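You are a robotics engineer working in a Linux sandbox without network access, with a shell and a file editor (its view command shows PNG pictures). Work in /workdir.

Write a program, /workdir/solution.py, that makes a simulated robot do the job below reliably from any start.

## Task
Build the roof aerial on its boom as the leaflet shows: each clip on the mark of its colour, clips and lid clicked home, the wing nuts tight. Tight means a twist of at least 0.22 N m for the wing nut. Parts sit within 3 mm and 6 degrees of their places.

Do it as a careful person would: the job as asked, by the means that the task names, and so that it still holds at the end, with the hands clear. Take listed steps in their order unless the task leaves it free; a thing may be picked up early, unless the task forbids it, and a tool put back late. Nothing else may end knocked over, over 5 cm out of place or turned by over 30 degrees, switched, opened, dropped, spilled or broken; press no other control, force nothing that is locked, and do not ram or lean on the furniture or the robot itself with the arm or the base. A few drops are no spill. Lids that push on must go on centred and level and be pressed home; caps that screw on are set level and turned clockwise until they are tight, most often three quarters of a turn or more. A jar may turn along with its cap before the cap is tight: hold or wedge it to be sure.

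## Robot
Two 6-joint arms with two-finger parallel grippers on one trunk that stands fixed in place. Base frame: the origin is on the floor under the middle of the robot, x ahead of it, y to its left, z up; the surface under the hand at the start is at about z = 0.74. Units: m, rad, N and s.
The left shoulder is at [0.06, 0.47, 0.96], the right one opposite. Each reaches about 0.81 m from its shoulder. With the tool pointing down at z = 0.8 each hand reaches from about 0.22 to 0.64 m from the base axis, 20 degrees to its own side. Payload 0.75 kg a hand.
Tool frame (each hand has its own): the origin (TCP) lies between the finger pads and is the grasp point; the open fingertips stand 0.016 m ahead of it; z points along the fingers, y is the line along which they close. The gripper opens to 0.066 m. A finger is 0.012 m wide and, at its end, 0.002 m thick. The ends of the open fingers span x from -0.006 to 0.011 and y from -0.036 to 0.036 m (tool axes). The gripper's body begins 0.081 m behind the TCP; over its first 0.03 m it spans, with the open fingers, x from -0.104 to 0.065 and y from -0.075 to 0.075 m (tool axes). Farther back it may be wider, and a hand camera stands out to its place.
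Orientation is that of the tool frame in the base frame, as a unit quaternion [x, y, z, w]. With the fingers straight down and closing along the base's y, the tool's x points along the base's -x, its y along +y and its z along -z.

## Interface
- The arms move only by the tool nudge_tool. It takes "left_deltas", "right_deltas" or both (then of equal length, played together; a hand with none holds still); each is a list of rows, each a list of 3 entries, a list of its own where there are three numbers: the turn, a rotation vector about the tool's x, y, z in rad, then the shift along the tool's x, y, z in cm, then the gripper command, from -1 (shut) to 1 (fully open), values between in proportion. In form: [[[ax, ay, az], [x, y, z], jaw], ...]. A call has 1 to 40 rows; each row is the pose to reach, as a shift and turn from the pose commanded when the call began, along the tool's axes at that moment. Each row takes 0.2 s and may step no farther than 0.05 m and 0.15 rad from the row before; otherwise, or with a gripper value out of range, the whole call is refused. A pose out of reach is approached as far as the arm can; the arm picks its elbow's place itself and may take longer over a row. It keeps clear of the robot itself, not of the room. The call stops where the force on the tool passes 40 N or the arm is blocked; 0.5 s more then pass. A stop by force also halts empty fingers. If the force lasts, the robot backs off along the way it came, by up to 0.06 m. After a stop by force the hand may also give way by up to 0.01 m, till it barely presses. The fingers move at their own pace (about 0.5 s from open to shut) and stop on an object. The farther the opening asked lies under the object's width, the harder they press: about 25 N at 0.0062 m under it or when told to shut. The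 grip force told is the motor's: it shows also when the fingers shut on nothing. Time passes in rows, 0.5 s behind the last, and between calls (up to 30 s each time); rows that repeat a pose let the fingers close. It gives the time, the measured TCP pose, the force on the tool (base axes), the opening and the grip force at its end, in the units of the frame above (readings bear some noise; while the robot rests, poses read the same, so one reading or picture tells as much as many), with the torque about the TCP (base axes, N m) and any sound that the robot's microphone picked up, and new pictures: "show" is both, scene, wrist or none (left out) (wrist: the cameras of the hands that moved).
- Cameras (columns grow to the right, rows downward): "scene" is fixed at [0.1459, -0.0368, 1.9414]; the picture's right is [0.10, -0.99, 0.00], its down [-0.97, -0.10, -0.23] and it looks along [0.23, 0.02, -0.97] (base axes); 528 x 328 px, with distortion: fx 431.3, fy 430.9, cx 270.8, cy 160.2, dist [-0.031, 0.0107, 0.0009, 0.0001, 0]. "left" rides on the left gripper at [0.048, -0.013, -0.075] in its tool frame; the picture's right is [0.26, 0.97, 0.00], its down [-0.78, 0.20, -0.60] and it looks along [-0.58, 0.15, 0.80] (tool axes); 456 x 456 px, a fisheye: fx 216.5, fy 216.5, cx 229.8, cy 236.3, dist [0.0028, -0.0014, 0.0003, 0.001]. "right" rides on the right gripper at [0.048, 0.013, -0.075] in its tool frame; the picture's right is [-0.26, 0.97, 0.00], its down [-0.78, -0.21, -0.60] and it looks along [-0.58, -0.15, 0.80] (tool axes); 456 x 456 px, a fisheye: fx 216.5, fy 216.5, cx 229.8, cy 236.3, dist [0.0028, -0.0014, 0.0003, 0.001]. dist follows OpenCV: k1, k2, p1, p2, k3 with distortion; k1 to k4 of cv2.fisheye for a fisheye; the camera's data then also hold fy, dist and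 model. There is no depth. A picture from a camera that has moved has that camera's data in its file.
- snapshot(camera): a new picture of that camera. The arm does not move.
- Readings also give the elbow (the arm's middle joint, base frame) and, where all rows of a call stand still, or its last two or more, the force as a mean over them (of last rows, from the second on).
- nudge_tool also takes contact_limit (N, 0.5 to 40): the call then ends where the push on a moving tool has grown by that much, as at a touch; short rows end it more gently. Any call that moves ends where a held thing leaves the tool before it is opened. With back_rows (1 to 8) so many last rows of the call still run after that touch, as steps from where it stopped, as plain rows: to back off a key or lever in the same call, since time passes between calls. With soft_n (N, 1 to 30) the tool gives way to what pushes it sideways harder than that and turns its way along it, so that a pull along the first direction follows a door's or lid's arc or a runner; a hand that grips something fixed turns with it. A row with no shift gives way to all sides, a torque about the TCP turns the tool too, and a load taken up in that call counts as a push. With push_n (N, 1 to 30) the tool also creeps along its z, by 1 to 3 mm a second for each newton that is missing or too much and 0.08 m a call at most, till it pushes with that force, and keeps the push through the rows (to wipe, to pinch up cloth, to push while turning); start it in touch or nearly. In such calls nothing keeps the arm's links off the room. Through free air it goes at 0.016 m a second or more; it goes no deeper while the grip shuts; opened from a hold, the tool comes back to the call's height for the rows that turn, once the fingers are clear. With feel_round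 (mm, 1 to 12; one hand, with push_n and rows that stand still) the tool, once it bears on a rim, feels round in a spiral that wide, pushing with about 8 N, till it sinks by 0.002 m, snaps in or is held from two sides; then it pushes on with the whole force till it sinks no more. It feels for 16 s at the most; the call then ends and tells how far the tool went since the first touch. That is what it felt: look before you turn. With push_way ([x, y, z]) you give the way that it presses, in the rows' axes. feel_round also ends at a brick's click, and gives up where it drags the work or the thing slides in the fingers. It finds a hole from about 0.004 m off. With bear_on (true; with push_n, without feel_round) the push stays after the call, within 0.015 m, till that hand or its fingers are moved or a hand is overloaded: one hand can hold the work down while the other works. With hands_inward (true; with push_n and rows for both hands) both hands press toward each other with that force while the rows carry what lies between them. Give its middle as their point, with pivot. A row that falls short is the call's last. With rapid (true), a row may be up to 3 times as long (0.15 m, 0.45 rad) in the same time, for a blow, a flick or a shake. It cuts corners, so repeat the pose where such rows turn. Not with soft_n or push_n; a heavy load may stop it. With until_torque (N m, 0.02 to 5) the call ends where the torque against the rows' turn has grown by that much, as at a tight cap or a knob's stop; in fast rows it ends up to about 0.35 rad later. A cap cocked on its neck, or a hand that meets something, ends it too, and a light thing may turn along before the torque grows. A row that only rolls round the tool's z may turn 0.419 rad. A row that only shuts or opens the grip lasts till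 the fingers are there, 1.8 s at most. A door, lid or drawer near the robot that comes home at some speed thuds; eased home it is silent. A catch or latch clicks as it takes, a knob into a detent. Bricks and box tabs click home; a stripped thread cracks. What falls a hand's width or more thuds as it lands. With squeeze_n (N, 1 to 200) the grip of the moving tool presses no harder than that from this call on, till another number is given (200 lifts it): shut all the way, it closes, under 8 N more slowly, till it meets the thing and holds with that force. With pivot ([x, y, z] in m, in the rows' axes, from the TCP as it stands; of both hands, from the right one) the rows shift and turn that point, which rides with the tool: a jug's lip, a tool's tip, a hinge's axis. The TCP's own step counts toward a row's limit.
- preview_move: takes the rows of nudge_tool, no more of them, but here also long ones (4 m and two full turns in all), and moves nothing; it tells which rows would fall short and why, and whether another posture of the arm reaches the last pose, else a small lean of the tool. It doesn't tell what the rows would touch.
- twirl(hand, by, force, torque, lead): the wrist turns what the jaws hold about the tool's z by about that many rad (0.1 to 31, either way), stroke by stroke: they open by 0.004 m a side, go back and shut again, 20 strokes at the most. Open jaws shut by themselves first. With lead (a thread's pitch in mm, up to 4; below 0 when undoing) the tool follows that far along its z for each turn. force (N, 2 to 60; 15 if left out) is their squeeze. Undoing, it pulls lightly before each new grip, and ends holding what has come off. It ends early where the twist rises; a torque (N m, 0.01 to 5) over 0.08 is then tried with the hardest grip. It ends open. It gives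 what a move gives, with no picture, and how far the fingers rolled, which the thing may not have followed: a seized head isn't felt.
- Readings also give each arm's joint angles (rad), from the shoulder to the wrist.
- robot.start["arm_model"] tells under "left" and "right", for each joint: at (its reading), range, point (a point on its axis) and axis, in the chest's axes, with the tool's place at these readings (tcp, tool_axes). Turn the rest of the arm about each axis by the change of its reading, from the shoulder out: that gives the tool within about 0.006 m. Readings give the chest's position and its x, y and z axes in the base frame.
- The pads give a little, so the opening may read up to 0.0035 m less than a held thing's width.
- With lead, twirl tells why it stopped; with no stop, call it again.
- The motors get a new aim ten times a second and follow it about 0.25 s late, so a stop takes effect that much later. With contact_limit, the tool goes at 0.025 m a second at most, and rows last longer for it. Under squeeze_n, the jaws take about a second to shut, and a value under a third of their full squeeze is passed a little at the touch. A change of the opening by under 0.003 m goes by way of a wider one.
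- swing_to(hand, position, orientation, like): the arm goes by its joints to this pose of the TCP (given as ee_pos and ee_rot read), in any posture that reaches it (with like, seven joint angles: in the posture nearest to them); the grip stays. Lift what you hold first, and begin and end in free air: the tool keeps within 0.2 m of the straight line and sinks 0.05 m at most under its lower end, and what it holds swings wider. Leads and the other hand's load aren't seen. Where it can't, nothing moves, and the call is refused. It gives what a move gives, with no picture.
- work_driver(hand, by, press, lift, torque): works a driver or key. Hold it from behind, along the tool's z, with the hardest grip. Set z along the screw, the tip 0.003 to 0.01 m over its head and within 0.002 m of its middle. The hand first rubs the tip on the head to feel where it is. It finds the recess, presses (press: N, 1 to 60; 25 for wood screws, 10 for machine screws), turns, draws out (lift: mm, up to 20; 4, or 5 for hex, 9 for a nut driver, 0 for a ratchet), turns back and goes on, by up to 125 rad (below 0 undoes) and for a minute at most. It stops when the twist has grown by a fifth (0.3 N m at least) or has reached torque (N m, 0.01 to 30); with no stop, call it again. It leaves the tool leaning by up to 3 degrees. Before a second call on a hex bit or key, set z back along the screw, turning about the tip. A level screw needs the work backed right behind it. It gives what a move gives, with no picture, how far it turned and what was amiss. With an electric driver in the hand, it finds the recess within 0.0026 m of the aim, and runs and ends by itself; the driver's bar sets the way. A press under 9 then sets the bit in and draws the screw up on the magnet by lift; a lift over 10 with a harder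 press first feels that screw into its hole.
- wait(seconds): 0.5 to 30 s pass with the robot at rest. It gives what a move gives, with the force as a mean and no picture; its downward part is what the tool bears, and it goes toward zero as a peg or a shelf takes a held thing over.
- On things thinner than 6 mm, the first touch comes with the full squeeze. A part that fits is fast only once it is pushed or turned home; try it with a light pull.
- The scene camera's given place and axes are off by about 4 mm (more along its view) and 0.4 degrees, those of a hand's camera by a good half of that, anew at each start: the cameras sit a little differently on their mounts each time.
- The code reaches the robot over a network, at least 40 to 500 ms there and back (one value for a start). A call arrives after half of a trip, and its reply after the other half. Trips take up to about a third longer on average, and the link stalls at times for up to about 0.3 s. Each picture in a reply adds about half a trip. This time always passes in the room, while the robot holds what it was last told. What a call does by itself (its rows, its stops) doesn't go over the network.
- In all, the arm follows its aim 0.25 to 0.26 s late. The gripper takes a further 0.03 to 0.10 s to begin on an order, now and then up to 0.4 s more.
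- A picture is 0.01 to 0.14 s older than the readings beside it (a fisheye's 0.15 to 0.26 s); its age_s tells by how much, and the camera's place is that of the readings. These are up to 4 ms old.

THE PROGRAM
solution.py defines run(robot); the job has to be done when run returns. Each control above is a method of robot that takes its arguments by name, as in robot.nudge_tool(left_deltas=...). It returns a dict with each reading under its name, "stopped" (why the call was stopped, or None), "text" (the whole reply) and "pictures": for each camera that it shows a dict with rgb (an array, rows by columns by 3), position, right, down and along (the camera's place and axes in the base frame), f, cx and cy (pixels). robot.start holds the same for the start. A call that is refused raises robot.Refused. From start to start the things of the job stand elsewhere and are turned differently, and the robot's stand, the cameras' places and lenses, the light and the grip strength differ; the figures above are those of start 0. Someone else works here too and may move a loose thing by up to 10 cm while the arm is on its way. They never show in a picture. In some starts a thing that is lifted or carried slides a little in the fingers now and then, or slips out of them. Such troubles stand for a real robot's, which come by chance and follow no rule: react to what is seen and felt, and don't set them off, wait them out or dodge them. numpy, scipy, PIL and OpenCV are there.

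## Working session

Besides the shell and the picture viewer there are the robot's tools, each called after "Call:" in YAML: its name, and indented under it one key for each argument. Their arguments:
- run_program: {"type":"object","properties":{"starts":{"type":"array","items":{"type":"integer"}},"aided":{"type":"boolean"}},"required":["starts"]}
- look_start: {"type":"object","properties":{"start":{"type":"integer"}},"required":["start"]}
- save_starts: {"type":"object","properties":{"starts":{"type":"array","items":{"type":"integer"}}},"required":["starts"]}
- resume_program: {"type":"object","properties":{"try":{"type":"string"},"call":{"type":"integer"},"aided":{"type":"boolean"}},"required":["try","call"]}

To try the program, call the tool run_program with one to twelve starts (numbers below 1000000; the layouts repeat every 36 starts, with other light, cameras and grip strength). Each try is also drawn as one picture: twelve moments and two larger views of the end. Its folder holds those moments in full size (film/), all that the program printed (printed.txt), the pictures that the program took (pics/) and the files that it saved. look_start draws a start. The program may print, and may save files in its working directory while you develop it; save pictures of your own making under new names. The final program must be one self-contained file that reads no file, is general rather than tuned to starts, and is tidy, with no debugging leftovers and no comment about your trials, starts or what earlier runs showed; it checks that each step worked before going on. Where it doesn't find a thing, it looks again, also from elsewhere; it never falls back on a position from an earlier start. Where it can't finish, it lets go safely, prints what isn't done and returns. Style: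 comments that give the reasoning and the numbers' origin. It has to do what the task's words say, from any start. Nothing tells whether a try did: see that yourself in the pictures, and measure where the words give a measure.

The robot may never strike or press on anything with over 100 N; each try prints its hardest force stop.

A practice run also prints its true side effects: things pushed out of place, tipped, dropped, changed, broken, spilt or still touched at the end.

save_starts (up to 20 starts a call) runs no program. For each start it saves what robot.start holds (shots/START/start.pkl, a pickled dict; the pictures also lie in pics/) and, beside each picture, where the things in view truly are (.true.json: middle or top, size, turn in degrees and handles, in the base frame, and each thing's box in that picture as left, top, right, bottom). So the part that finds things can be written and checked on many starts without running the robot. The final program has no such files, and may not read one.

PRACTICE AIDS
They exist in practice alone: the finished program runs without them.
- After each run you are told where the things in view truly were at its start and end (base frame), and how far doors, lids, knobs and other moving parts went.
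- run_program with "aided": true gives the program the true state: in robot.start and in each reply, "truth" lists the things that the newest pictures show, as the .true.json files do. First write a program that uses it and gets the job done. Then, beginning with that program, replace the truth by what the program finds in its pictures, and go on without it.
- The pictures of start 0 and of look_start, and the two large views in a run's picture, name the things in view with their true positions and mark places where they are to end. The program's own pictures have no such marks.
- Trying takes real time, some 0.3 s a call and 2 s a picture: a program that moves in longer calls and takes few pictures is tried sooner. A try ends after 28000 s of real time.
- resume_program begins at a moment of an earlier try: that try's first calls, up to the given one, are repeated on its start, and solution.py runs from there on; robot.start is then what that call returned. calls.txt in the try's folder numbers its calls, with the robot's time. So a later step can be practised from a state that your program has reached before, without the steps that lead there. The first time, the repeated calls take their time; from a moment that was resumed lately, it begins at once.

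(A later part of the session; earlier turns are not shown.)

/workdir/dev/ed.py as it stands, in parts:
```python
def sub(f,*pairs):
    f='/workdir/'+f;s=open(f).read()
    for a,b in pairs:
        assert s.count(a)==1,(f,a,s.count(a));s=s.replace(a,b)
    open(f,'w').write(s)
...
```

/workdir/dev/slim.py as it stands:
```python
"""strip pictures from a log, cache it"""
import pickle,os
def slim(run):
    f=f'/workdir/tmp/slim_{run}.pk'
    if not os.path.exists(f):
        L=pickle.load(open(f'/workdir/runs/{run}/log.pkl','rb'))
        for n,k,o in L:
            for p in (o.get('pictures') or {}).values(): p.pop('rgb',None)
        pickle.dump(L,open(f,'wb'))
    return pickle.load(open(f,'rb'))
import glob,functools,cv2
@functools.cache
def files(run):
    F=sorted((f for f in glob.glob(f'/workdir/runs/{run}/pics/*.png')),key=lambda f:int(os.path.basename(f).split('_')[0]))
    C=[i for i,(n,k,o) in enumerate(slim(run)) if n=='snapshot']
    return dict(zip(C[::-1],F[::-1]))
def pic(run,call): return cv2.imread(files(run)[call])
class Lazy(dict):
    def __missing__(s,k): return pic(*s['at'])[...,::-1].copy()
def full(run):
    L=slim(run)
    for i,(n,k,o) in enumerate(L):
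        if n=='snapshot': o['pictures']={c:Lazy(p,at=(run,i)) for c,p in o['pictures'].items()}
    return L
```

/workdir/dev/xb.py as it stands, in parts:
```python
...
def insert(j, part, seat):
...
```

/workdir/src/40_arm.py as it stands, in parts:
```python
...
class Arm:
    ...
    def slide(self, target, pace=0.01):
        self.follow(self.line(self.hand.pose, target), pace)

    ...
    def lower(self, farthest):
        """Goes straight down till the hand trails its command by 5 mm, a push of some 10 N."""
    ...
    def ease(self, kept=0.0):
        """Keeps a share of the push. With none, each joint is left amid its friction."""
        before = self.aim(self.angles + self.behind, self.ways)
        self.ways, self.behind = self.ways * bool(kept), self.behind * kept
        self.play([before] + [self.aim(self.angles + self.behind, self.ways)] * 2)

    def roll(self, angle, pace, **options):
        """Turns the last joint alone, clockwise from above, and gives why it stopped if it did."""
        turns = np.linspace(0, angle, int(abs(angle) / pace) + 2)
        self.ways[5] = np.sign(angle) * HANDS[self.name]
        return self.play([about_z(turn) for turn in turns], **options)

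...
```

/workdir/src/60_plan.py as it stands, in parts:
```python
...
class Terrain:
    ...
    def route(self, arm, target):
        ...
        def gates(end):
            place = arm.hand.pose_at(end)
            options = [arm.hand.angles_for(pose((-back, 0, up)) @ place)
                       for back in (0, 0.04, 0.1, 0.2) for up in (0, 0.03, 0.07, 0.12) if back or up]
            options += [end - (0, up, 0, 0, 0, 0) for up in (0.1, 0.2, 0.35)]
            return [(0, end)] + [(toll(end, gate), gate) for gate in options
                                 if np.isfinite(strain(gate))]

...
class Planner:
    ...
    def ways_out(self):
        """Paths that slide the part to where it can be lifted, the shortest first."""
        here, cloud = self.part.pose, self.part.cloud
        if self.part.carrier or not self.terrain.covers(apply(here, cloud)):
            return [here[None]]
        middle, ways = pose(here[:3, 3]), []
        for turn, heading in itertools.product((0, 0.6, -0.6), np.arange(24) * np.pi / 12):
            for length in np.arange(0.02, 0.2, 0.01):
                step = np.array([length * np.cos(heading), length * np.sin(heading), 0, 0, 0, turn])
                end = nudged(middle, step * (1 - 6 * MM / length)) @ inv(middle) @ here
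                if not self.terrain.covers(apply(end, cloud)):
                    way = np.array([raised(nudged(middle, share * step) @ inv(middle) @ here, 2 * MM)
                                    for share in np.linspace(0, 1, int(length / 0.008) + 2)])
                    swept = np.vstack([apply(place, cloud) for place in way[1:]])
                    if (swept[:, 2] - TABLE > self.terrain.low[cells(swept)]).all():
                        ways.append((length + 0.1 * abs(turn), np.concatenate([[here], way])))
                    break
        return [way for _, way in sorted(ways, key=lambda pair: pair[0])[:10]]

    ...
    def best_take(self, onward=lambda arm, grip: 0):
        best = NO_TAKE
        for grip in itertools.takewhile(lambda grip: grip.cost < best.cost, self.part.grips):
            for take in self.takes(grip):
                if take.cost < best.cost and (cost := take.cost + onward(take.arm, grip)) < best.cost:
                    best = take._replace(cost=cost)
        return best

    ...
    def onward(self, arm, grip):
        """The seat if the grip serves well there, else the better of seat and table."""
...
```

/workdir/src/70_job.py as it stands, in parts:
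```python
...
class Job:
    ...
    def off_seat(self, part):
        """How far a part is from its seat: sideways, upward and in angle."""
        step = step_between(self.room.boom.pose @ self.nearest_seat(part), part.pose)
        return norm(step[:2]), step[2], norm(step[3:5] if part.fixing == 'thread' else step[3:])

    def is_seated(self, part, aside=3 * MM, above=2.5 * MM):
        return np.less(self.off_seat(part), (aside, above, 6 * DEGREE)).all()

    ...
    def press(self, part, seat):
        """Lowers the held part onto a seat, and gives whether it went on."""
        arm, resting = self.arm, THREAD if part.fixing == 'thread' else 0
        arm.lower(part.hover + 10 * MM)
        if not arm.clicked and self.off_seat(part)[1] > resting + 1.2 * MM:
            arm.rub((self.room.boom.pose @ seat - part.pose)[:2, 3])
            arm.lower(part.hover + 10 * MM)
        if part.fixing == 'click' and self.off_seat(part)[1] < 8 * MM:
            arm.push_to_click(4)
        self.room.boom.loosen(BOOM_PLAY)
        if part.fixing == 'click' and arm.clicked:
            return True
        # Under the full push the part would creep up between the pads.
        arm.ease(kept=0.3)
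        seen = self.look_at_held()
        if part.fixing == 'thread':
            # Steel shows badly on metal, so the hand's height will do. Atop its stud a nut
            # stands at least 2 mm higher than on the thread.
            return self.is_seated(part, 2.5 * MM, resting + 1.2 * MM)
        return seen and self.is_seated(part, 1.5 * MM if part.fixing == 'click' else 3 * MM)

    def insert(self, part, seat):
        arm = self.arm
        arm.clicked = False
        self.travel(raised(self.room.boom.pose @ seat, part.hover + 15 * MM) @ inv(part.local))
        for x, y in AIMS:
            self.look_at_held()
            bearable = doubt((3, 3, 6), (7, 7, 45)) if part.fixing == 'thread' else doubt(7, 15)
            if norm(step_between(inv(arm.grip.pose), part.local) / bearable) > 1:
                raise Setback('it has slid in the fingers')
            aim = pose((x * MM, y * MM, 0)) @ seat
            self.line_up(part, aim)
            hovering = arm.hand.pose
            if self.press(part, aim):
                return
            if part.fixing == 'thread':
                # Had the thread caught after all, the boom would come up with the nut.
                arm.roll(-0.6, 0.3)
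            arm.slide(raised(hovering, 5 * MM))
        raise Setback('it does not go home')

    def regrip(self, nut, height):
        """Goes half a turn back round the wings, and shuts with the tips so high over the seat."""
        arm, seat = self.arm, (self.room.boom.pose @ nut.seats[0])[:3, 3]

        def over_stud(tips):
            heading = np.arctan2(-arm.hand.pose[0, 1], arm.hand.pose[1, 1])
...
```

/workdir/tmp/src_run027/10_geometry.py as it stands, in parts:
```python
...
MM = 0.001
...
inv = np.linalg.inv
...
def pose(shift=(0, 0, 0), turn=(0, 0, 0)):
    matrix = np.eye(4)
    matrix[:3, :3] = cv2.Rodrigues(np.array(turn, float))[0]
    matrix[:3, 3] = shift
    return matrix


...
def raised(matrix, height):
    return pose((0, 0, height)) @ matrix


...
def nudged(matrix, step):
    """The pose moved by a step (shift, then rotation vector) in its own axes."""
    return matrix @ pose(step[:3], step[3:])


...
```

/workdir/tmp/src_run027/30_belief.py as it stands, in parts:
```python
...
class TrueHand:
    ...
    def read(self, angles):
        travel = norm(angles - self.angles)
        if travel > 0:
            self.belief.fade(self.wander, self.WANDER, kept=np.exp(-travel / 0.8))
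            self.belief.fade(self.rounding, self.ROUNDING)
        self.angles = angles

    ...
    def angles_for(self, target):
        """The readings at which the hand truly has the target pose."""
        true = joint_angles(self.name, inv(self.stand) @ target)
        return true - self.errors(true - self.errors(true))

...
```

```bash
cd /workdir && cat dev/lg.py; python3 dev/lg.py 029_58 408 420; python3 dev/lg.py 029_58 460 470
```

```text
from slim import *
import numpy as np,sys
np.set_printoptions(suppress=True,precision=1,linewidth=200)
L=slim(sys.argv[1].replace('_','_start'))
for i in range(int(sys.argv[2]),int(sys.argv[3])+1):
    n,k,o=L[i]
    if n=='snapshot': print(i,'snap');continue
    h='left' if 'left_deltas' in k else 'right';R=k[h+'_deltas']
    print(i,len(R),'rz%.2f'%R[-1][0][2],np.array(R[-1][1])*10,'j%.0f'%((R[-1][2]+1)*33),'->',np.array(o[h+'_ee_pos'])*1e3,'q6 %.2f w%.1f'%(o[h+'_joint angles'][6],o[h+'_grip_width']*1e3),np.round(o[h+'_contact_force']).astype(int),o[h+'_torque'],o.get('heard') or '',(o['stopped'] or '')[11:18])
408 34 rz0.00 [ 1.2 -1.9 -0. ] j0 -> [433.1 130.2 822.4] q6 -0.13 w12.9 [-1  0  1] [0.06, 0.08, 0.01]  
409 3 rz0.00 [-0.4 -0.4  4. ] j0 -> [433.  130.  820.7] q6 -0.13 w12.9 [-3  4  6] [-0.05, 0.23, 0.0]  
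410 2 rz0.00 [ 0.1 -0.4  4. ] j0 -> [433.4 129.9 820.5] q6 -0.14 w12.9 [-4  4  8] [0.04, 0.28, 0.02]  
411 2 rz-0.01 [-0.9  0.9 -5.3] j0 -> [434.  129.7 820.5] q6 -0.14 w12.9 [-1  0  9] [0.07, 0.25, -0.04]  
412 snap
413 3 rz-0.60 [0. 0. 0.] j0 -> [432.1 129.7 819.8] q6 0.43 w13.4 [-2  1 10] [-0.07, 0.06, -0.12]  
414 7 rz0.58 [-10.8   1.  -33.2] j0 -> [432.2 130.6 823. ] q6 -0.10 w13.4 [-2 -1 -7] [-0.24, 0.17, 0.05]  
415 snap
416 3 rz0.03 [ 0.8  0.1 -2.6] j0 -> [432.5 130.5 824.5] q6 -0.14 w13.4 [ 3 -4 -7] [0.08, 0.22, 0.05]  
417 3 rz-0.01 [-1.2 -0.3 -4. ] j0 -> [432.4 130.4 825.5] q6 -0.14 w13.4 [ 1 -2 -8] [0.05, 0.16, -0.03]  
418 2 rz-0.00 [-0.8  0.4 -3. ] j0 -> [432.3 130.  830.8] q6 -0.14 w13.3 [ 2 -4 -8] [0.14, 0.28, -0.02]  
419 3 rz0.01 [-1.   0.1 -0. ] j0 -> [432.4 130.  831.2] q6 -0.14 w13.3 [-1  0 -8] [-0.01, 0.26, 0.05]  
420 3 rz0.00 [ 4.9 -2.5 21.1] j0 -> [432.7 130.  830.3] q6 -0.15 w13.3 [-8  6 -2] [-0.08, 0.27, 0.01]  
460 3 rz0.00 [-0.5 -0.3  4. ] j0 -> [434.3 123.5 823.9] q6 -0.15 w12.9 [ 4 14 -1] [0.15, -0.09, 0.0]  
461 2 rz0.00 [ 0.  -0.4  4. ] j0 -> [434.6 123.7 819.7] q6 -0.15 w12.9 [ 5 13  2] [0.2, -0.03, -0.04]  
462 2 rz0.00 [ 0.  -0.4  4. ] j0 -> [434.8 123.7 819.6] q6 -0.15 w12.9 [-1 17  8] [0.32, 0.07, -0.01]  
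463 2 rz0.00 [-4.5 -0.9 -5.5] j0 -> [435.  123.6 819.6] q6 -0.15 w12.9 [ 0 18  6] [0.34, 0.1, -0.04]  
464 snap
465 3 rz-0.60 [0. 0. 0.] j0 -> [437.7 126.  819.6] q6 0.42 w12.9 [ 0 23 11] [0.16, 0.14, -0.12]  
466 7 rz0.58 [ -2.3  -2.5 -33.3] j0 -> [434.7 123.4 822.3] q6 -0.13 w12.9 [11  6 -9] [0.21, -0.39, -0.09]  
467 6 rz0.00 [  5.    6.1 -19.7] j0 -> [432.8 123.  833.3] q6 -0.14 w13.3 [ 24 -10 -13] [0.2, -0.28, 0.04]  
468 snap
469 3 rz0.00 [5.6 6.2 5.8] j0 -> [431.5 122.4 842.6] q6 -0.15 w13.3 [ 17 -10 -10] [0.18, -0.26, -0.02]  
470 3 rz-0.01 [12.7  3.4 33.4] j0 -> [431.8 123.  842.2] q6 -0.16 w13.3 [10 -6 -1] [0.13, -0.18, 0.01]  
```

```bash
cd /workdir && cat dev/ed.py && sed -n 1,80p dev/sim.py
```

```text
def sub(f,*pairs):
    f='/workdir/'+f;s=open(f).read()
    for a,b in pairs:
        assert s.count(a)==1,(f,a,s.count(a));s=s.replace(a,b)
    open(f,'w').write(s)
def between(f,a,b,new):
    f='/workdir/'+f;s=open(f).read();i=s.index(a);j=s.index(b,i) if b else len(s);open(f,'w').write(s[:i]+new+s[j:])
"""Ideal kinematic dry run of the planner on true layouts."""
from rp import *
import os
def layout(s):
    f=f'/workdir/tmp/truth{s}.pk'
    if os.path.exists(f): return pickle.load(open(f,'rb'))
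    return truth0(s)
class Fake:
    def __init__(s): s.start=pickle.load(open('/workdir/shots/0/start.pkl','rb'))
def follow(a,W,pace=0):
    if np.isnan(W).any(): raise Setback('out of reach')
    a.angles=np.array(W[-1]);a.hand.read(a.angles)
def set_opening(a,o): a.asked_opening=min(o,.066);a.opening=a.asked_opening or a.grip.width
Arm.follow=follow;Arm.set_opening=set_opening
Arm.lower=lambda a,f:a.slide(raised(a.hand.pose,.01-f))
def seek(j,p):
    up=p.pose[2,:3];ax=int(abs(up[0])>abs(up[1]));a=5*round(np.degrees(np.arctan2(-up[0] if ax else up[1],up[2]))/5);q=p.pose@inv(p.leaning(ax,a));q[2,3]=TABLE;r=p.tips_to(ax,a);p.lay(q@p.leaning(ax,r));p.found=True;OUT.append('(%d:%d>%d)'%(ax,a,r))
Job.seek=seek
Job.look=lambda *a:True;Arm.ease=lambda *a,**k:0
def press(j,p): j.arm.lower(p.hover+.01);j.arm.clicked=True;return True
Job.press=press
Job.screw=lambda j,n:0
OUT=[]
_route=Terrain.route
def route(t,a,g):
    r=_route(t,a,g);W=[a.angles]+r;P=np.array([a.hand.pose_at(q) for x,y in zip(W,W[1:]) for q in np.linspace(x,y,int(norm((x-y)*SWEEP)/.005)+2)])
    h=t.hits_hand(P,a.opening,0)
    if a.held:h|=t.hits(P@a.held.local,a.held.cloud,0)
    if h.any(): OUT.append('ROUTEHIT%s/%d'%(np.flatnonzero(h)[[0,-1]],len(h)))
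    return r
Terrain.route=route
_move=Job.move
def move(j,p,take,ch):
    OUT.append('%s:%s%d%s%s'%(p.name[:3] if 'nut' not in p.name else 'n'+p.name[-1],take.arm.name[0].upper(),round(np.degrees(np.arccos(-take.grip.pose[2,2]))),'' if take.grip.firm else 'w%d'%round(take.grip.width*1e3),'s%d'%len(take.way_out) if len(take.way_out) else ''));_move(j,p,take,ch)
    if not p.fitted: OUT[-1]+='>'
Job.move=move
def setup(s,seed=0):
    T=[t for t in layout(s) if 'size' in t];job=Job(Fake());room=job.room
    b=[t for t in T if 'boom' in t['name']]
    if not b: return None
    bx,by=b[0]['centre'][:2];rest=list(T)
    for th in [room.boom]+room.parts:
        t=next((t for t in rest if t['name'].endswith(th.name.rstrip(' 123'))),None)
        if t: rest.remove(t);p=true_pose(t);p[2,3]=TABLE;th.put(None,p,doubt(1,1));th.found=True
        else: th.fitted=th.found=True
    cov=np.ones(GRID.shape[:2],np.float32);L=[t for t in T if 'leaf' in t['name'] and t['centre'][1]<by+.3]
    def rect(c,yaw,x0,x1,hy): q=(GRID-c)@about_z(yaw)[:2,:2];return (q[...,0]>x0)&(q[...,0]<x1)&(abs(q[...,1])<hy)
    if L: m=rect(L[0]['centre'][:2],np.radians(L[0]['yaw']+90),-.0775,1,.21)
    else:
        tk=room.taken(.012);m=next(m for dx in (.16,.175,.19,.21,.25,.3) for dy in (0,.03,-.03,.06,-.06,.09) if not((m:=rect((bx+dx,by+dy),0,0,1,.21))&tk).any())
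    cov[m|rect((bx+.274,by+.58),0,-.0775,1,.21)|rect((bx,by+.66),0,-.047,.1,.08)|(GRID[...,0]>bx+.36)]=0
    for p in room.parts:p.found=not p.fitted
    solution.plan_view=lambda *a:cov;room.chart([]);room.parts=[p for p in room.parts if p.found];job.survey=lambda:None
    for a in job.arms:a.follow([a.hand.angles_for(parking(a))])
    if seed:
        rng=np.random.default_rng(seed)
        for p in rng.permutation([p for p in room.parts if p.found])[:5]:
            free=(widened(Terrain(room,[p]).tall,.008)==0)&room.bench
            for _ in range(30):
                a=rng.uniform(0,7);q=pose(rng.uniform(.04,.1)*np.array([np.cos(a),np.sin(a),0]))@p.pose@about_z(rng.normal(0,.4))
                if free[cells(apply(q,p.cloud))].all() and min(norm(q[:2,3]-shoulder(h)[:2]) for h in HANDS)<.72: p.put(None,q,doubt(1,1));break
    return job
if __name__=='__main__':
    for s in map(int,sys.argv[1:]):
        job=setup(s%36,s//36);OUT.clear();t0=time.time()
        if not job: continue
        try: job.build();r='ok'
        except (DeadEnd,Setback) as e: r='FAIL %s'%e
        print(s,r,'%ds'%(time.time()-t0),len(OUT),' '.join(o for o in OUT if os.environ.get('V') or o[-2:] not in('L0','R0')),flush=True)
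```

```bash
cd /workdir && cat > dev/v7.py <<'E'
# rises after failed presses: how far the hand rose and Fz
import sys,re,glob
sys.path.insert(0,'dev')
from slim import *
import numpy as np
for run in sorted(glob.glob('runs/02[5789]_*')):
    try: T=open(run+'/trace.txt').read().split('\n')
    except: continue
    base=int(T[0].split()[0]) if run[5:8] in('028','029') else 0
    if base: base=485
    L=None;part=''
    for l in T:
        if '==' in l: part=' '.join(l.split()[3:5])
        if ' press ' in l and ('press False' in l or base):
            if L is None: L=slim(run[5:])
            i=int(l.split()[0])-base
            a=next(x for x in L[i::-1] if x[0]=='nudge_tool')
            for j in range(i+1,min(i+3,len(L))):
                n,k,o=L[j]
                if n!='nudge_tool': break
                h='left' if 'left_deltas' in k else 'right'
                if k[h+'_deltas'][-1][1][2]<-1:
                    print(run[5:],i,part,l.split()[2],'rose %.1f Fz %.1f'%((o[h+'_ee_pos'][2]-a[2][h+'_ee_pos'][2])*1e3,o[h+'_contact_force'][2]));break
E
python3 dev/v7.py
```

```text
025_start38 399 orange director False rose 16.1 Fz -2.6
025_start38 501 dipole left False rose 3.8 Fz -3.9
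025_start38 609 reflector left False rose 14.3 Fz -3.7
025_start38 651 strap left False rose 2.2 Fz -4.6
025_start40 104 yellow director False rose 13.6 Fz -3.2
025_start40 332 white director False rose 16.9 Fz -2.5
025_start47 340 dipole left False rose 11.6 Fz -3.3
025_start48 550 saddle left False rose 8.9 Fz -3.2
025_start48 560 saddle left False rose 7.5 Fz -2.3
025_start53 477 reflector left False rose 18.5 Fz -4.2
025_start53 526 saddle left False rose 8.3 Fz -3.6
025_start53 538 saddle left False rose 8.1 Fz -3.3
025_start53 551 saddle left False rose 5.9 Fz -3.2
025_start53 560 saddle left False rose 8.2 Fz -3.6
025_start53 806 wing nut False rose 2.4 Fz -8.2
025_start54 174 green director False rose 20.4 Fz -2.1
027_start49 179 purple director False rose 17.6 Fz -3.2
027_start49 532 strap left False rose 5.0 Fz -3.9
027_start49 922 wing nut False rose 4.6 Fz -2.7
027_start49 936 wing nut False rose 10.1 Fz -2.0
027_start56 95 orange director False rose 9.3 Fz -2.4
027_start56 288 purple director False rose 9.9 Fz -2.7
027_start56 305 purple director False rose 10.8 Fz -3.0
027_start56 327 purple director False rose 12.1 Fz -2.8
027_start56 461 red director False rose 9.7 Fz -1.9
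027_start56 471 red director False rose 10.7 Fz -2.7
027_start56 565 saddle left False rose 5.6 Fz -3.4
027_start56 588 saddle left False rose 9.2 Fz -2.7
027_start56 600 saddle left False rose 5.5 Fz -3.6
027_start56 614 saddle left False rose 8.4 Fz -4.1
027_start58 90 red director False rose 14.1 Fz -2.9
027_start58 431 dipole left False rose 13.6 Fz -3.8
027_start58 448 dipole left False rose 14.8 Fz -3.4
027_start58 509 saddle left False rose 6.3 Fz -3.0
027_start58 519 saddle left False rose 7.0 Fz -4.1
027_start58 531 saddle left False rose 3.1 Fz -3.8
027_start58 543 saddle left False rose 9.3 Fz -3.3
027_start58 557 saddle left False rose 6.6 Fz -3.1
027_start58 575 saddle left False rose 8.9 Fz -3.4
027_start58 611 saddle left False rose 6.5 Fz -3.7
027_start58 621 saddle left False rose 5.2 Fz -3.2
027_start58 641 saddle left False rose 7.9 Fz -3.1
027_start58 651 saddle left False rose 5.5 Fz -3.7
027_start58 662 saddle left False rose 3.9 Fz -2.5
027_start58 672 saddle left False rose 9.4 Fz -3.4
027_start58 706 saddle left False rose 8.3 Fz -2.7
027_start58 716 saddle left False rose 5.1 Fz -3.0
027_start58 726 saddle left False rose 8.8 Fz -3.6
027_start58 739 saddle left False rose 7.6 Fz -3.5
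027_start58 750 saddle left False rose 5.9 Fz -3.5
027_start58 763 saddle left False rose 8.0 Fz -3.2
027_start58 794 saddle left False rose 1.4 Fz -2.5
027_start58 802 saddle left False rose 7.7 Fz -3.5
027_start58 814 saddle left False rose 4.0 Fz -3.0
027_start58 824 saddle left False rose 9.6 Fz -3.0
027_start58 836 saddle left False rose 3.9 Fz -4.0
027_start58 847 saddle left False rose 6.5 Fz -3.4
027_start58 877 saddle left False rose 3.7 Fz -3.3
027_start58 890 saddle left False rose 6.0 Fz -2.5
027_start58 900 saddle left False rose 3.8 Fz -3.4
027_start58 911 saddle left False rose 9.9 Fz -3.9
027_start58 928 saddle left False rose 6.1 Fz -3.2
027_start58 938 saddle left False rose 9.0 Fz -3.2
027_start58 1094 wing nut False rose 9.7 Fz -2.2
027_start60 115 green director False rose 5.5 Fz -2.3
027_start60 137 green director False rose 15.5 Fz -2.8
027_start60 155 green director False rose 11.8 Fz -3.3
027_start60 258 purple director False rose 22.6 Fz -2.5
027_start60 554 reflector left False rose 6.7 Fz -2.9
027_start60 983 wing nut False rose 7.7 Fz -2.7
027_start64 105 yellow director False rose 14.7 Fz -2.2
027_start64 574 wing nut False rose 7.9 Fz -3.0
027_start66 427 dipole left False rose 9.3 Fz -2.5
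027_start66 440 dipole left False rose 8.3 Fz -2.5
027_start66 457 dipole left False rose 14.4 Fz -3.0
027_start66 617 reflector left False rose 5.4 Fz -1.4
027_start66 625 reflector left False rose 4.5 Fz -3.6
027_start66 640 reflector left False rose 4.8 Fz -1.8
027_start66 651 reflector left False rose 6.9 Fz -3.0
027_start66 661 reflector left False rose 4.8 Fz -3.6
027_start66 670 reflector left False rose 10.3 Fz -3.6
027_start66 697 reflector left False rose 4.0 Fz -3.3
027_start66 706 reflector left False rose 9.4 Fz -3.4
027_start66 716 reflector left False rose 7.5 Fz -3.0
027_start66 726 reflector left False rose 8.8 Fz -3.6
027_start66 735 reflector left False rose 7.3 Fz -3.0
027_start66 750 reflector left False rose 7.8 Fz -2.8
027_start66 777 reflector left False rose 7.1 Fz -2.6
027_start66 800 reflector left False rose 6.8 Fz -2.5
027_start66 814 reflector left False rose 4.7 Fz -3.2
027_start66 825 reflector left False rose 7.5 Fz -3.0
027_start66 841 reflector left False rose 5.8 Fz -2.3
027_start66 850 reflector left False rose 9.6 Fz -2.3
027_start66 883 reflector left False rose 6.7 Fz -2.8
027_start66 899 reflector left False rose 8.7 Fz -2.6
027_start66 910 reflector left False rose 5.9 Fz -3.4
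027_start66 975 wing nut False rose 10.1 Fz -2.1
027_start69 139 orange director False rose 8.3 Fz -1.8
027_start69 153 orange director False rose 12.8 Fz -1.7
027_start69 178 orange director False rose 17.2 Fz -2.7
027_start69 468 reflector left False rose 6.9 Fz -3.5
027_start69 486 reflector left False rose 8.8 Fz -3.4
027_start69 498 reflector left False rose 5.7 Fz -3.5
027_start69 512 reflector left False rose 6.5 Fz -2.4
029_start58 36 saddle left True rose 30.6 Fz -3.5
029_start58 55 saddle left True rose 34.2 Fz -3.0
029_start58 78 saddle left True rose 34.2 Fz -2.8
029_start58 98 saddle left True rose 34.0 Fz -2.7
029_start58 118 saddle left True rose 0.1 Fz 1.1
029_start58 173 reflector left False rose 6.1 Fz -2.8
029_start58 191 reflector left True rose 25.1 Fz -3.6
029_start58 203 reflector left False rose 3.8 Fz -3.7
029_start58 222 reflector left True rose 20.6 Fz -3.9
029_start58 247 reflector left True rose 0.8 Fz -1.7
029_start58 281 strap left True rose 14.4 Fz -3.6
029_start58 301 strap left True rose 15.9 Fz -3.3
029_start58 321 strap left True rose 16.5 Fz -4.0
029_start58 339 strap left False rose 4.8 Fz -3.0
029_start58 353 strap left True rose 0.2 Fz 1.6
029_start58 385 wing nut False rose 8.0 Fz -2.1
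029_start58 412 wing nut True rose 2.5 Fz -7.1
029_start58 450 wing nut False rose 1.1 Fz -6.4
029_start58 464 wing nut False rose 2.7 Fz -8.8
029_start58 501 wing nut True rose 0.0 Fz 0.3
```

```bash
cd /workdir
python3 - <<'E'
import sys; sys.path.insert(0,'dev')
from ed import *
sub('src/70_job.py',
("""            # Steel shows badly on metal, so the hand's height will do. Atop its stud a nut
            # stands at least 2 mm higher than on the thread.
            return self.is_seated(part, 2.5 * MM, resting + 1.2 * MM)
""","""            # Steel shows badly on metal, so the hand's place will do. Atop its stud a nut
            # stands 2 mm higher than on the thread, and at least 2 mm aside.
            return sum(self.off_seat(part)[:2]) < resting + 2.8 * MM
"""),
("""            if part.fixing == 'thread':
                # Had the thread caught after all, the boom would come up with the nut.
                arm.roll(-0.6, 0.3)
            arm.slide(raised(hovering, 5 * MM))
""","""            arm.slide(raised(hovering, 5 * MM))
            # Rising freely the hand reads a pull of 2 to 3 N. At 6 N the boom hangs on the
            # nut, whose thread has caught after all.
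            if part.fixing == 'thread' and arm.force[2] < -4.5:
                arm.lower(30 * MM)
                arm.ease(kept=0.3)
                return
"""))
sub('dev/sim.py',("def press(j,p):","def press(j,p,s):"))
E
awk 'length>100{print FILENAME": "FNR": "length}' src/*.py; cat src/20_pictures.py src/30_belief.py
```

```text
src/60_plan.py: 89: 101
src/60_plan.py: 146: 101
src/60_plan.py: 170: 102
# ---------------------------------------------------------------- pictures
# A pixel's tone is (brightness, red against blue, green against both), in logarithms and
# counted from the table's tone, which takes out the light and the camera's colour cast.
# Each paint has its middle tone and its spread, sampled under many lights.

PAINTS = {
    'table': ((-0.1, 0.02, 0), (0.9, 0.17, 0.07)),
    'red': ((-0.3, 0.62, -0.43), (1.5, 0.55, 0.22)),
    'orange': ((0, 0.92, 0.07), (1.3, 0.52, 0.17)),
    'yellow': ((0.1, 0.80, 0.46), (1.3, 0.75, 0.26)),
    'green': ((-0.3, -0.58, 0.56), (1.4, 0.45, 0.30)),
    'blue': ((-0.3, -1.35, -0.09), (1.4, 0.55, 0.22)),
    'purple': ((-0.1, -0.70, -0.49), (1.4, 0.42, 0.27)),
    'white': ((0.6, -0.38, 0.01), (0.65, 0.20, 0.10)),
    'alloy': ((0.75, -0.50, 0), (0.65, 0.25, 0.10)),
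    'chrome': ((0.6, -0.45, 0), (0.7, 0.25, 0.10)),
    'grey': ((0.3, -0.48, 0), (0.5, 0.20, 0.10)),
    'steel': ((0.2, -0.42, 0), (0.7, 0.25, 0.10)),
    'black': ((-0.8, -0.42, -0.01), (0.85, 0.27, 0.12)),
    'board': ((-0.5, -0.60, 0.36), (1.0, 0.35, 0.22)),
    'brass': ((0.15, 0.10, 0.21), (0.8, 0.42, 0.11)),
}
MIRRORS = ('alloy', 'brass')
WOOD_HUE = (0.51, 0.01)
IMAGE_CIRCLE = 230
FIT_FLOOR = doubt(0.3, 0.15)
EDGE_ERROR = 0.3 * MM


def sample(image, pixels, how=cv2.INTER_LINEAR):
    return cv2.remap(image, pixels.astype(np.float32), None, how)


def cast(scene, rays):
    """Range, paint and normal of what camera rays hit among (shape, pose) pairs."""
    ranges = np.full(len(rays), np.inf)
    paints = np.full(len(rays), '', 'U8')
    normals = np.zeros((len(rays), 3))
    for shape, place in scene:
        chosen, reach, paint, normal = shape.cast(inv(place)[:3, 3], rays @ place[:3, :3])
        nearer = reach < ranges[chosen]
        chosen = chosen[nearer]
        ranges[chosen], paints[chosen] = reach[nearer], paint[nearer]
        normals[chosen] = normal[nearer] @ place[:3, :3].T
    return ranges, paints, normals


class View:
    """One picture of a hand's fisheye camera, with the readings that go with it."""

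    def __init__(self, arm, picture):
        self.arm, self.angles, self.opening = arm, arm.angles, arm.opening
        self.focal = np.float32([picture['f'], picture['fy']])
        self.centre = np.float32([picture['cx'], picture['cy']])
        self.bulge = np.float32([*picture['dist'][::-1], 1])
        self.rgb = cv2.GaussianBlur(picture['rgb'].astype(np.float32), (0, 0), 0.6)
        self.fingers = Shape(finger_solids(self.opening, FINGER_COVER, 'finger'))
        red, green, blue = cv2.split(np.log(self.rgb + 8))
        self.raw = cv2.merge([(red + green + blue) / 3, red - blue, green - (red + blue) / 2])
        arm.wood_hues.append(self.middle_tone(WOOD_HUE, (0.22, 0.12))[1:])

    def middle_tone(self, hue, spread):
        alike = (abs(self.raw[..., 1:] - hue) < spread).all(2)
        return np.median(self.raw[alike | ~alike.any()], axis=0)

    def tones(self):
        # The hue is pooled over the camera's pictures, as a tan wall may fill a single one.
        hue = np.median(self.arm.wood_hues, axis=0)
        return self.raw - np.r_[self.middle_tone(hue, (0.1, 0.04))[0], hue]

    def unhidden(self):
        """1 for the pixels that look past the fingers, else 0; cast at every fourth."""
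        rows, columns = np.mgrid[2:self.rgb.shape[0]:4, 2:self.rgb.shape[1]:4]
        pixels = np.c_[columns.ravel(), rows.ravel()]
        ranges, _, _ = cast([(self.fingers, inv(self.arm.camera.local))], self.rays(pixels))
        free = np.float32(np.isinf(ranges) & self.shows(pixels)).reshape(rows.shape)
        return cv2.resize(cv2.erode(free, None), self.rgb.shape[1::-1])

    def past(self, points):
        """1 for the pixels that look past a cloud of points, else 0."""
        pixels, free = self.project(points), np.ones(self.rgb.shape[:2], np.float32)
        free[tuple(pixels[self.shows(pixels), ::-1].astype(int).T)] = 0
        return cv2.erode(free, np.ones((7, 7)))

    def project(self, points):
        x, y, z = np.moveaxis(points, -1, 0)
        radius = np.hypot(x, y) + 1e-12
        angle = np.arctan2(radius, z)
        scale = angle * np.polyval(self.bulge, angle * angle) / radius
        return points[..., :2] * scale[..., None] * self.focal + self.centre

    def rays(self, pixels):
        flat = (pixels - self.centre) / self.focal
        angle = radius = norm(flat, axis=1) + 1e-12
        for _ in range(3):
            angle = radius / np.polyval(self.bulge, angle * angle)
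        return np.c_[flat * (np.sin(angle) / radius)[:, None], np.cos(angle)]

    def shows(self, pixels):
        inside = ((pixels > 4) & (pixels < np.array(self.rgb.shape[1::-1]) - 5)).all(-1)
        return inside & (norm(pixels - self.centre, axis=-1) < IMAGE_CIRCLE)

    def likeness(self, paint):
        """From 0 to 1 for each pixel: how much it looks like the paint."""
        middle, spread = np.float32(PAINTS[paint])
        return 1 / (1 + (((self.tones - middle) / spread) ** 2 @ np.ones(3, np.float32)) ** 2)


class Outline:
    """Points on those edges of a shape that a view should show, with the paint each side."""

    def __init__(self, view, shape, place, others):
        self.view = view
        points, steps, sharp = shape.edges(inv(place)[:3, 3])
        pixels = view.project(apply(place, points))
        along = view.project(apply(place, points + steps)) - pixels
        length = norm(along, axis=1) + 1e-9
        # A point every 2.5 pixels: nearer ones would only repeat each other.
        kept = (np.diff(np.cumsum(np.r_[0, length]) // 2.5) > 0) & view.shows(pixels)
        points, pixels, sharp = points[kept], pixels[kept], sharp[kept]
        across = (along / length[:, None])[kept, ::-1] * (1, -1)
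        seen = apply(place, points)
        depth = norm(seen, axis=1)
        rays = np.vstack([seen / depth[:, None], view.rays(pixels - across),
                          view.rays(pixels + across)])
        ranges, paints, normals = cast([(shape, place)] + others, rays)
        ranges, paints = ranges.reshape(3, -1), paints.reshape(3, -1)[1:]
        normals = normals.reshape(3, -1, 3)[1:]
        hidden = ((ranges[0] < depth - 0.4 * MM) | (ranges.min(0) < depth - 6 * MM)
                  | (paints == 'finger').any(0))
        # The cradle looks like the table, and so do the metal flanks that mirror it.
        paints[(paints == 'wood') | np.isin(paints, MIRRORS) & (normals @ place[:3, 2] < 0.3)] = ''
        creased = (normals.prod(0).sum(1) < 0.9) & ~np.isin(paints[0], ('', 'chrome'))
        kept = ~hidden & ((paints[0] != paints[1]) | creased)
        self.points, self.across, self.paints = points[kept], across[kept], paints[:, kept]
        # How wide a polished rod looks depends on the light, so its flanks count little.
        self.worth = np.where((self.paints == 'chrome').any(0) & ~sharp[kept], 0.08, 1)

    def pixels(self, place):
        return self.view.project(apply(place, self.points))

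    def flow(self, place):
        """How each point moves in the picture for each component of a step of the shape."""
        moved = [self.pixels(nudged(place, 1e-6 * unit)) for unit in np.eye(6)]
        return np.stack(moved - self.pixels(place), -1) * 1e6

    def contrast(self, pixels, blur):
        """For each row of pixel places: how well the paints change there as drawn."""
        score, total = np.zeros(len(pixels)), 1e-9
        paints = sorted(PAINTS.keys() & set(self.paints.ravel()))
        for paint, worth in itertools.product(paints, np.unique(self.worth)):
            side = (self.paints[1] == paint) * 1 - (self.paints[0] == paint)
            chosen = np.flatnonzero(side * (self.worth == worth))
            if len(chosen):
                # By the root of their number, so that small marks count beside long edges.
                weight = np.sqrt(worth * len(chosen))
                chosen = chosen[::len(chosen) // 100 + 1]
                image = cv2.GaussianBlur(self.view.likeness(paint), (0, 0), 0.7 * blur)
                inward = (self.across * side[:, None])[chosen] * (blur + 0.5)
                score += weight * (sample(image, pixels[:, chosen] + inward)
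                                   - sample(image, pixels[:, chosen] - inward)).mean(1)
                total += weight
        return score / total

    def gaps(self, place, spread):
        """How far across each point the likeliest edge lies, and how strong that is."""
        offsets = np.arange(-np.ceil(2 * spread) - 1, np.ceil(2 * spread) + 1.1, 0.5)
        line = self.pixels(place)[:, None] + self.across[:, None] * offsets[:, None]
        along = self.across[:, None, ::-1] * (1, -1)
        profile = sum(sample(self.view.rgb, line + k * along, cv2.INTER_CUBIC) for k in (-1, 0, 1))
        slope = norm(profile[:, 2:] - profile[:, :-2], axis=2) / 3
        before, here, after, offsets = slope[:, :-2], slope[:, 1:-1], slope[:, 2:], offsets[2:-2]
        peaks = np.where((here >= before) & (here >= after), here, 0)
        best = (np.minimum(peaks, 30) * np.exp(-0.5 * (offsets / spread) ** 2)).argmax(1)
        rows = np.arange(len(best))
        before, here, after = before[rows, best], peaks[rows, best], after[rows, best]
        summit = np.clip((before - after) / np.minimum(before - 2 * here + after, -1e-6), -1, 1)
        return offsets[best] + 0.25 * summit, here


def match_paints(outline, place, covariance):
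    """Searches the likely poses, from coarse to fine, for the one whose paints fit best."""
    chance = np.random.default_rng(0)
    flow, stiffness = outline.flow(place), inv(covariance)
    best, spread = np.zeros(6), covariance
    for _ in range(6):
        sway = np.sqrt(np.einsum('nij,jk,nik->n', flow, spread, flow).mean())
        if sway < 1:
            break
        steps = best + chance.normal(size=(int(np.clip(200 * sway, 500, 5000)), 6)) @ (
            np.linalg.cholesky(spread).T)
        steps[0] = best
        turns = Rotation.from_rotvec(steps[:, 3:]).as_matrix()
        points = outline.points @ turns.transpose(0, 2, 1) + steps[:, None, :3]
        score = outline.contrast(outline.view.project(apply(place, points)),
                                 np.clip(sway / 4, 1, 4))
        score *= np.exp(-0.01 * ((steps @ stiffness) * steps).sum(1))
        leaders = steps[np.argsort(-score)[:20]]
        best = leaders[0]
        spread = (leaders - best).T @ (leaders - best) / 40 + 0.02 * spread
    return nudged(place, best)


class Fit:
    """A shape's pose in the camera's frame, fitted to a view from an uncertain guess."""

    def __init__(self, view, shape, guess, covariance, others):
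        self.support = self.contrast = 0
        # The few edges left of a shape that is mostly hidden would fit almost anywhere.
        span = view.focal[0] * norm(shape.high - shape.low) / norm(guess[:3, 3])
        enough = np.clip(0.6 * span, 15, 55)
        outline = Outline(view, shape, guess, others)
        self.hidden = len(outline.points) < enough
        if self.hidden:
            return
        place = match_paints(outline, guess, covariance)
        outline = Outline(view, shape, place, others)
        if len(outline.points) < 0.8 * enough:
            return
        stiffness = inv(covariance)
        for spread in (2, 1.5, 1, 1):
            gaps, strength = outline.gaps(place, spread)
            slopes = np.einsum('ni,nij->nj', outline.across, outline.flow(place))
            step = step_between(guess, place)
            wanted = gaps + slopes @ step
            for _ in range(4):
                # Faint edges count less, and those far from the others' verdict hardly at all.
                weight = (np.minimum(strength / 12, 1) / (1 + (gaps / spread) ** 2) / spread) ** 2
                weight *= outline.worth
                self.information = slopes.T @ (slopes * weight[:, None])
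                self.pull = slopes.T @ (weight * wanted)
                step = np.linalg.solve(self.information + stiffness, self.pull)
                gaps = wanted - slopes @ step
            place = nudged(guess, step)
        # The drawings are good to about 0.5 mm, which is over a pixel from close by.
        slack = max(1, 0.5 * MM * view.focal[0] / norm(place[:3, 3]))
        self.support = np.average((abs(gaps) < slack) & (strength > 5), weights=outline.worth)
        self.contrast = outline.contrast(outline.pixels(place)[None], 1)[0]
        self.outline, self.place, self.step = outline, place, step

    @property
    def floor(self):
        """The covariance that is left however sharp the edges are.

        Glare and blur make a shape look a little larger or smaller, and so nearer or farther.
        """
        points, worth = self.outline.points, self.outline.worth
        sight = np.average(points, 0, worth) - inv(self.place)[:3, 3]
        size = np.sqrt(np.cov(points.T, aweights=worth).trace())
        in_depth = np.r_[sight * EDGE_ERROR / size, 0, 0, 0]
        return np.diag(FIT_FLOOR ** 2) + np.outer(in_depth, in_depth)

    @property
    def score(self):
        return self.support + self.contrast

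    @property
    def good(self):
        return self.support > 0.5 and self.contrast > 0.1 and self.score > 0.8


# ---------------------------------------------------------------- what is believed

class Belief:
    """A Kalman filter over the errors of both arms and the poses of all things."""

    def __init__(self):
        self.values, self.covariance = np.zeros(0), np.zeros((0, 0))

    def add(self, deviations):
        count = len(deviations)
        slot = slice(len(self.values), len(self.values) + count)
        self.values = np.pad(self.values, (0, count))
        self.covariance = np.pad(self.covariance, (0, count))
        self.fade(slot, deviations)
        return slot

    def fade(self, slot, deviations, kept=0.0):
        """Forgets what was learnt about some values, all of it or all but a share."""
        self.values[slot] *= kept
        self.covariance[slot] *= kept
        self.covariance[:, slot] *= kept
        self.loosen(slot, np.sqrt(1 - kept ** 2) * np.array(deviations))

    def loosen(self, slot, deviations):
        self.covariance[slot, slot] += np.diag(np.square(deviations))

    def spread(self, slopes):
        return slopes @ self.covariance @ slopes.T

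    def learn(self, slopes, fit):
        spread = self.spread(slopes) + fit.floor
        gain = self.covariance @ slopes.T @ inv(np.eye(6) + fit.information @ spread)
        self.values += gain @ fit.pull
        self.covariance -= gain @ fit.information @ (slopes @ self.covariance)
        self.covariance = (self.covariance + self.covariance.T) / 2


class Frame:
    """An uncertain pose that rides on another frame, on a hand or on the room (None)."""

    def __init__(self, belief):
        self.belief, self.slot = belief, belief.add(np.zeros(6))
        self.carrier, self.anchor = None, np.eye(4)

    def put(self, carrier, anchor, deviations):
        self.carrier, self.anchor = carrier, anchor
        self.belief.fade(self.slot, deviations)

    def loosen(self, deviations):
        self.belief.loosen(self.slot, deviations)

    @property
    def local(self):
        return nudged(self.anchor, self.belief.values[self.slot])

    @property
    def pose(self):
        return self.carrier.pose @ self.local if self.carrier else self.local

    def slopes(self):
        """How the pose moves in the base frame with each value of the belief."""
        slopes = self.carrier.slopes() if self.carrier else np.zeros((6, len(self.belief.values)))
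        slopes[:, self.slot] += adjoint(self.pose)
        return slopes


class TrueHand:
    """Where a hand truly is, given its joint readings and what is known of their errors."""

    # In rad for each joint, from pictures of known things: a fixed offset, bending under
    # the arm's weight, a rest that changes with the posture, and the encoders' steps.
    OFFSET = (0.015, 0.015, 0.015, 0.04, 0.04, 0.04)
    BENDING = (0, 0.01, 0.01, 0, 0.01, 0)
    WANDER = (0.001, 0.001, 0.0015, 0.003, 0.003, 0.003)
    ROUNDING = (0.0006,) * 6

    def __init__(self, belief, name, angles):
        self.belief, self.name, self.angles = belief, name, angles
        self.offset, self.bending = belief.add(self.OFFSET), belief.add(self.BENDING)
        self.wander, self.rounding = belief.add(self.WANDER), belief.add(self.ROUNDING)
        self.mount = Frame(belief)
        self.mount.put(None, pose(shoulder(name)), doubt(4, 0.3))

    def read(self, angles):
        travel = norm(angles - self.angles)
        if travel > 0:
            self.belief.fade(self.wander, self.WANDER, kept=np.exp(-travel / 0.8))
            self.belief.fade(self.rounding, self.ROUNDING)
        self.angles = angles

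    def errors(self, angles):
        values = self.belief.values
        return (values[self.offset] + values[self.bending] * joint_loads(angles)
                + values[self.wander] + values[self.rounding])

    @property
    def stand(self):
        return self.mount.pose @ inv(self.mount.anchor)

    def pose_at(self, angles):
        return self.stand @ tool_pose(self.name, angles + self.errors(angles))

    @property
    def pose(self):
        return self.pose_at(self.angles)

    def rough_angles(self, targets):
        return joint_angles(self.name, inv(self.stand) @ targets) - self.belief.values[self.offset]

    def angles_for(self, target):
        """The readings at which the hand truly has the target pose."""
        true = joint_angles(self.name, inv(self.stand) @ target)
        return true - self.errors(true - self.errors(true))

    def slopes(self):
        slopes = self.mount.slopes()
        twists = joint_twists(self.name, self.angles + self.errors(self.angles))
        slopes[:, self.offset] = slopes[:, self.wander] = slopes[:, self.rounding] = twists
        slopes[:, self.bending] = twists * joint_loads(self.angles)
        return slopes
```

```bash
cd /workdir && python3 - <<'E'
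import sys; sys.path.insert(0,'dev')
from ed import *
sub('src/60_plan.py',
("""            options = [arm.hand.angles_for(pose((-back, 0, up)) @ place)
                       for back in (0, 0.04, 0.1, 0.2) for up in (0, 0.03, 0.07, 0.12) if back or up]
""","""            shifts = itertools.product((0, -0.04, -0.1, -0.2), [0], (0, 0.03, 0.07, 0.12))
            options = [arm.hand.angles_for(pose(shift) @ place) for shift in shifts if any(shift)]
"""),
("""                    way = np.array([raised(nudged(middle, share * step) @ inv(middle) @ here, 2 * MM)
                                    for share in np.linspace(0, 1, int(length / 0.008) + 2)])
""","""                    steps = np.linspace(0, step, int(length / 0.008) + 2)
                    way = raised([nudged(middle, by) @ inv(middle) @ here for by in steps], 2 * MM)
"""),
("""                if take.cost < best.cost and (cost := take.cost + onward(take.arm, grip)) < best.cost:
                    best = take._replace(cost=cost)
""","""                if take.cost < best.cost:
                    take = take._replace(cost=take.cost + onward(take.arm, grip))
                best = min(best, take, key=lambda take: take.cost)
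"""))
E
dev/mk.sh; cd dev; (timeout 560 python3 sim.py 30 0 3 6 7 9 14 19 > ../tmp/simA.txt 2>&1 &) ; timeout 560 python3 sim.py 21 23 25 26 27 29 31 32 > ../tmp/simB.txt 2>&1; sleep 5; cat ../tmp/simA.txt ../tmp/simB.txt
```

```text
30 ok 331s 24 yel:R22w8> yel:R20 gre:R10 pur:R22w8s5> whi:R22w8> n3:L30w14> red:R0> red:L10 lid:L0> ora:R31w8> ora:L20 sad:L34w33> n1:L10w33>
0 ok 115s 19 red:R0> red:L10 ora:R30 yel:R20 gre:R10w8s4> gre:R10 blu:R20 lid:L10> n2:L43w14>
21 ok 146s 18 red:R0> red:L10 ora:R30 yel:R20 gre:R10 pur:R10 whi:R30w8> lid:R40w9> lid:L20
23 ok 123s 21 red:R0> red:L10 ora:L20 yel:R22w8> yel:R20 blu:R20w8s4> lid:L20> n1:L0> n3:L50w31>
25 ok 180s 20 red:R0> red:L10 ora:R0> ora:L20 gre:R10 n2:R21w14> yel:R20 blu:R10w8> n3:L10w14>
26 ok 94s 16 blu:R20 pur:R10 whi:R20w8s6> n1:L40w14> dip:L10 lid:L10
```

```bash
cd /workdir/dev; python3 -m cProfile -o ../tmp/prof sim.py 26; python3 -c "
import pstats;pstats.Stats('../tmp/prof').sort_stats('cumtime').print_stats(28)" | cut -c1-150 | tail -34; nproc; echo $OMP_NUM_THREADS $OPENBLAS_NUM_THREADS; ps aux --sort=-%cpu | head -5 | cut -c1-150
```

```text
26 ok 108s 16 blu:R20 pur:R10 whi:R20w8s6> n1:L40w14> dip:L10 lid:L10
   Ordered by: cumulative time
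   List reduced from 2391 to 28 due to restriction <28>

   ncalls  tottime  percall  cumtime  percall filename:lineno(function)
    381/1    0.005    0.000  111.973  111.973 {built-in method builtins.exec}
        1    0.000    0.000  111.973  111.973 sim.py:1(<module>)
        1    0.002    0.002  108.580  108.580 /workdir/solution.py:1947(build)
       16    0.001    0.000   57.098    3.569 /workdir/solution.py:1902(next_move)
      127    0.054    0.000   56.189    0.442 /workdir/solution.py:1456(best_take)
       16    0.000    0.000   51.479    3.217 sim.py:33(move)
       16    0.000    0.000   51.478    3.217 /workdir/solution.py:1874(move)
       34    0.001    0.000   51.319    1.509 /workdir/solution.py:1566(travel)
       34    0.005    0.000   51.009    1.500 sim.py:25(route)
   138476   21.998    0.000   50.931    0.000 /workdir/solution.py:1352(hits)
       34    0.029    0.001   50.510    1.486 /workdir/solution.py:1362(route)
     5833    0.487    0.000   50.261    0.009 /workdir/solution.py:1364(toll)
    42406    0.985    0.000   48.444    0.001 /workdir/solution.py:1413(effort)
    63351    0.316    0.000   47.633    0.001 /workdir/solution.py:1357(hits_hand)
      817    0.083    0.000   33.079    0.040 /workdir/solution.py:1490(to_table)
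      905    0.008    0.000   30.874    0.034 /workdir/solution.py:1504(onward)
      890    0.005    0.000   30.850    0.035 /workdir/solution.py:1916(<lambda>)
   261640    0.698    0.000   29.174    0.000 /workdir/solution.py:698(pose_at)
   152283   14.500    0.000   28.837    0.000 /workdir/solution.py:926(cells)
       16    0.001    0.000   27.127    1.695 /workdir/solution.py:1675(grasp)
    20345    0.198    0.000   22.922    0.001 /workdir/solution.py:1444(takes)
       14    0.001    0.000   22.882    1.634 /workdir/solution.py:1763(insert)
  2306513    4.500    0.000   22.532    0.000 /workdir/solution.py:31(pose)
   261642    0.215    0.000   19.929    0.000 /workdir/solution.py:293(tool_pose)
   261642    3.067    0.000   19.714    0.000 /workdir/solution.py:285(joint_frames)
       14    1.786    0.128   17.933    1.281 /workdir/solution.py:1473(spots)
       17    0.003    0.000   16.456    0.968 /workdir/solution.py:1907(shut_in_by)


2

USER       PID %CPU %MEM    VSZ   RSS TTY      STAT START   TIME COMMAND
root         1  0.5  0.3  66256 14344 ?        S<Ll Dec23   4:15 /process_api --firecracker-init --addr 0.0.0.0:2024 --max-ws-buffer-size 32768 --bloc
root     18654  0.3  0.0      0     0 ?        I    Dec23   1:41 [kdamond.0]
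root        51  0.0  0.0      0     0 ?        S    Dec23   0:35 [kswapd0]
```

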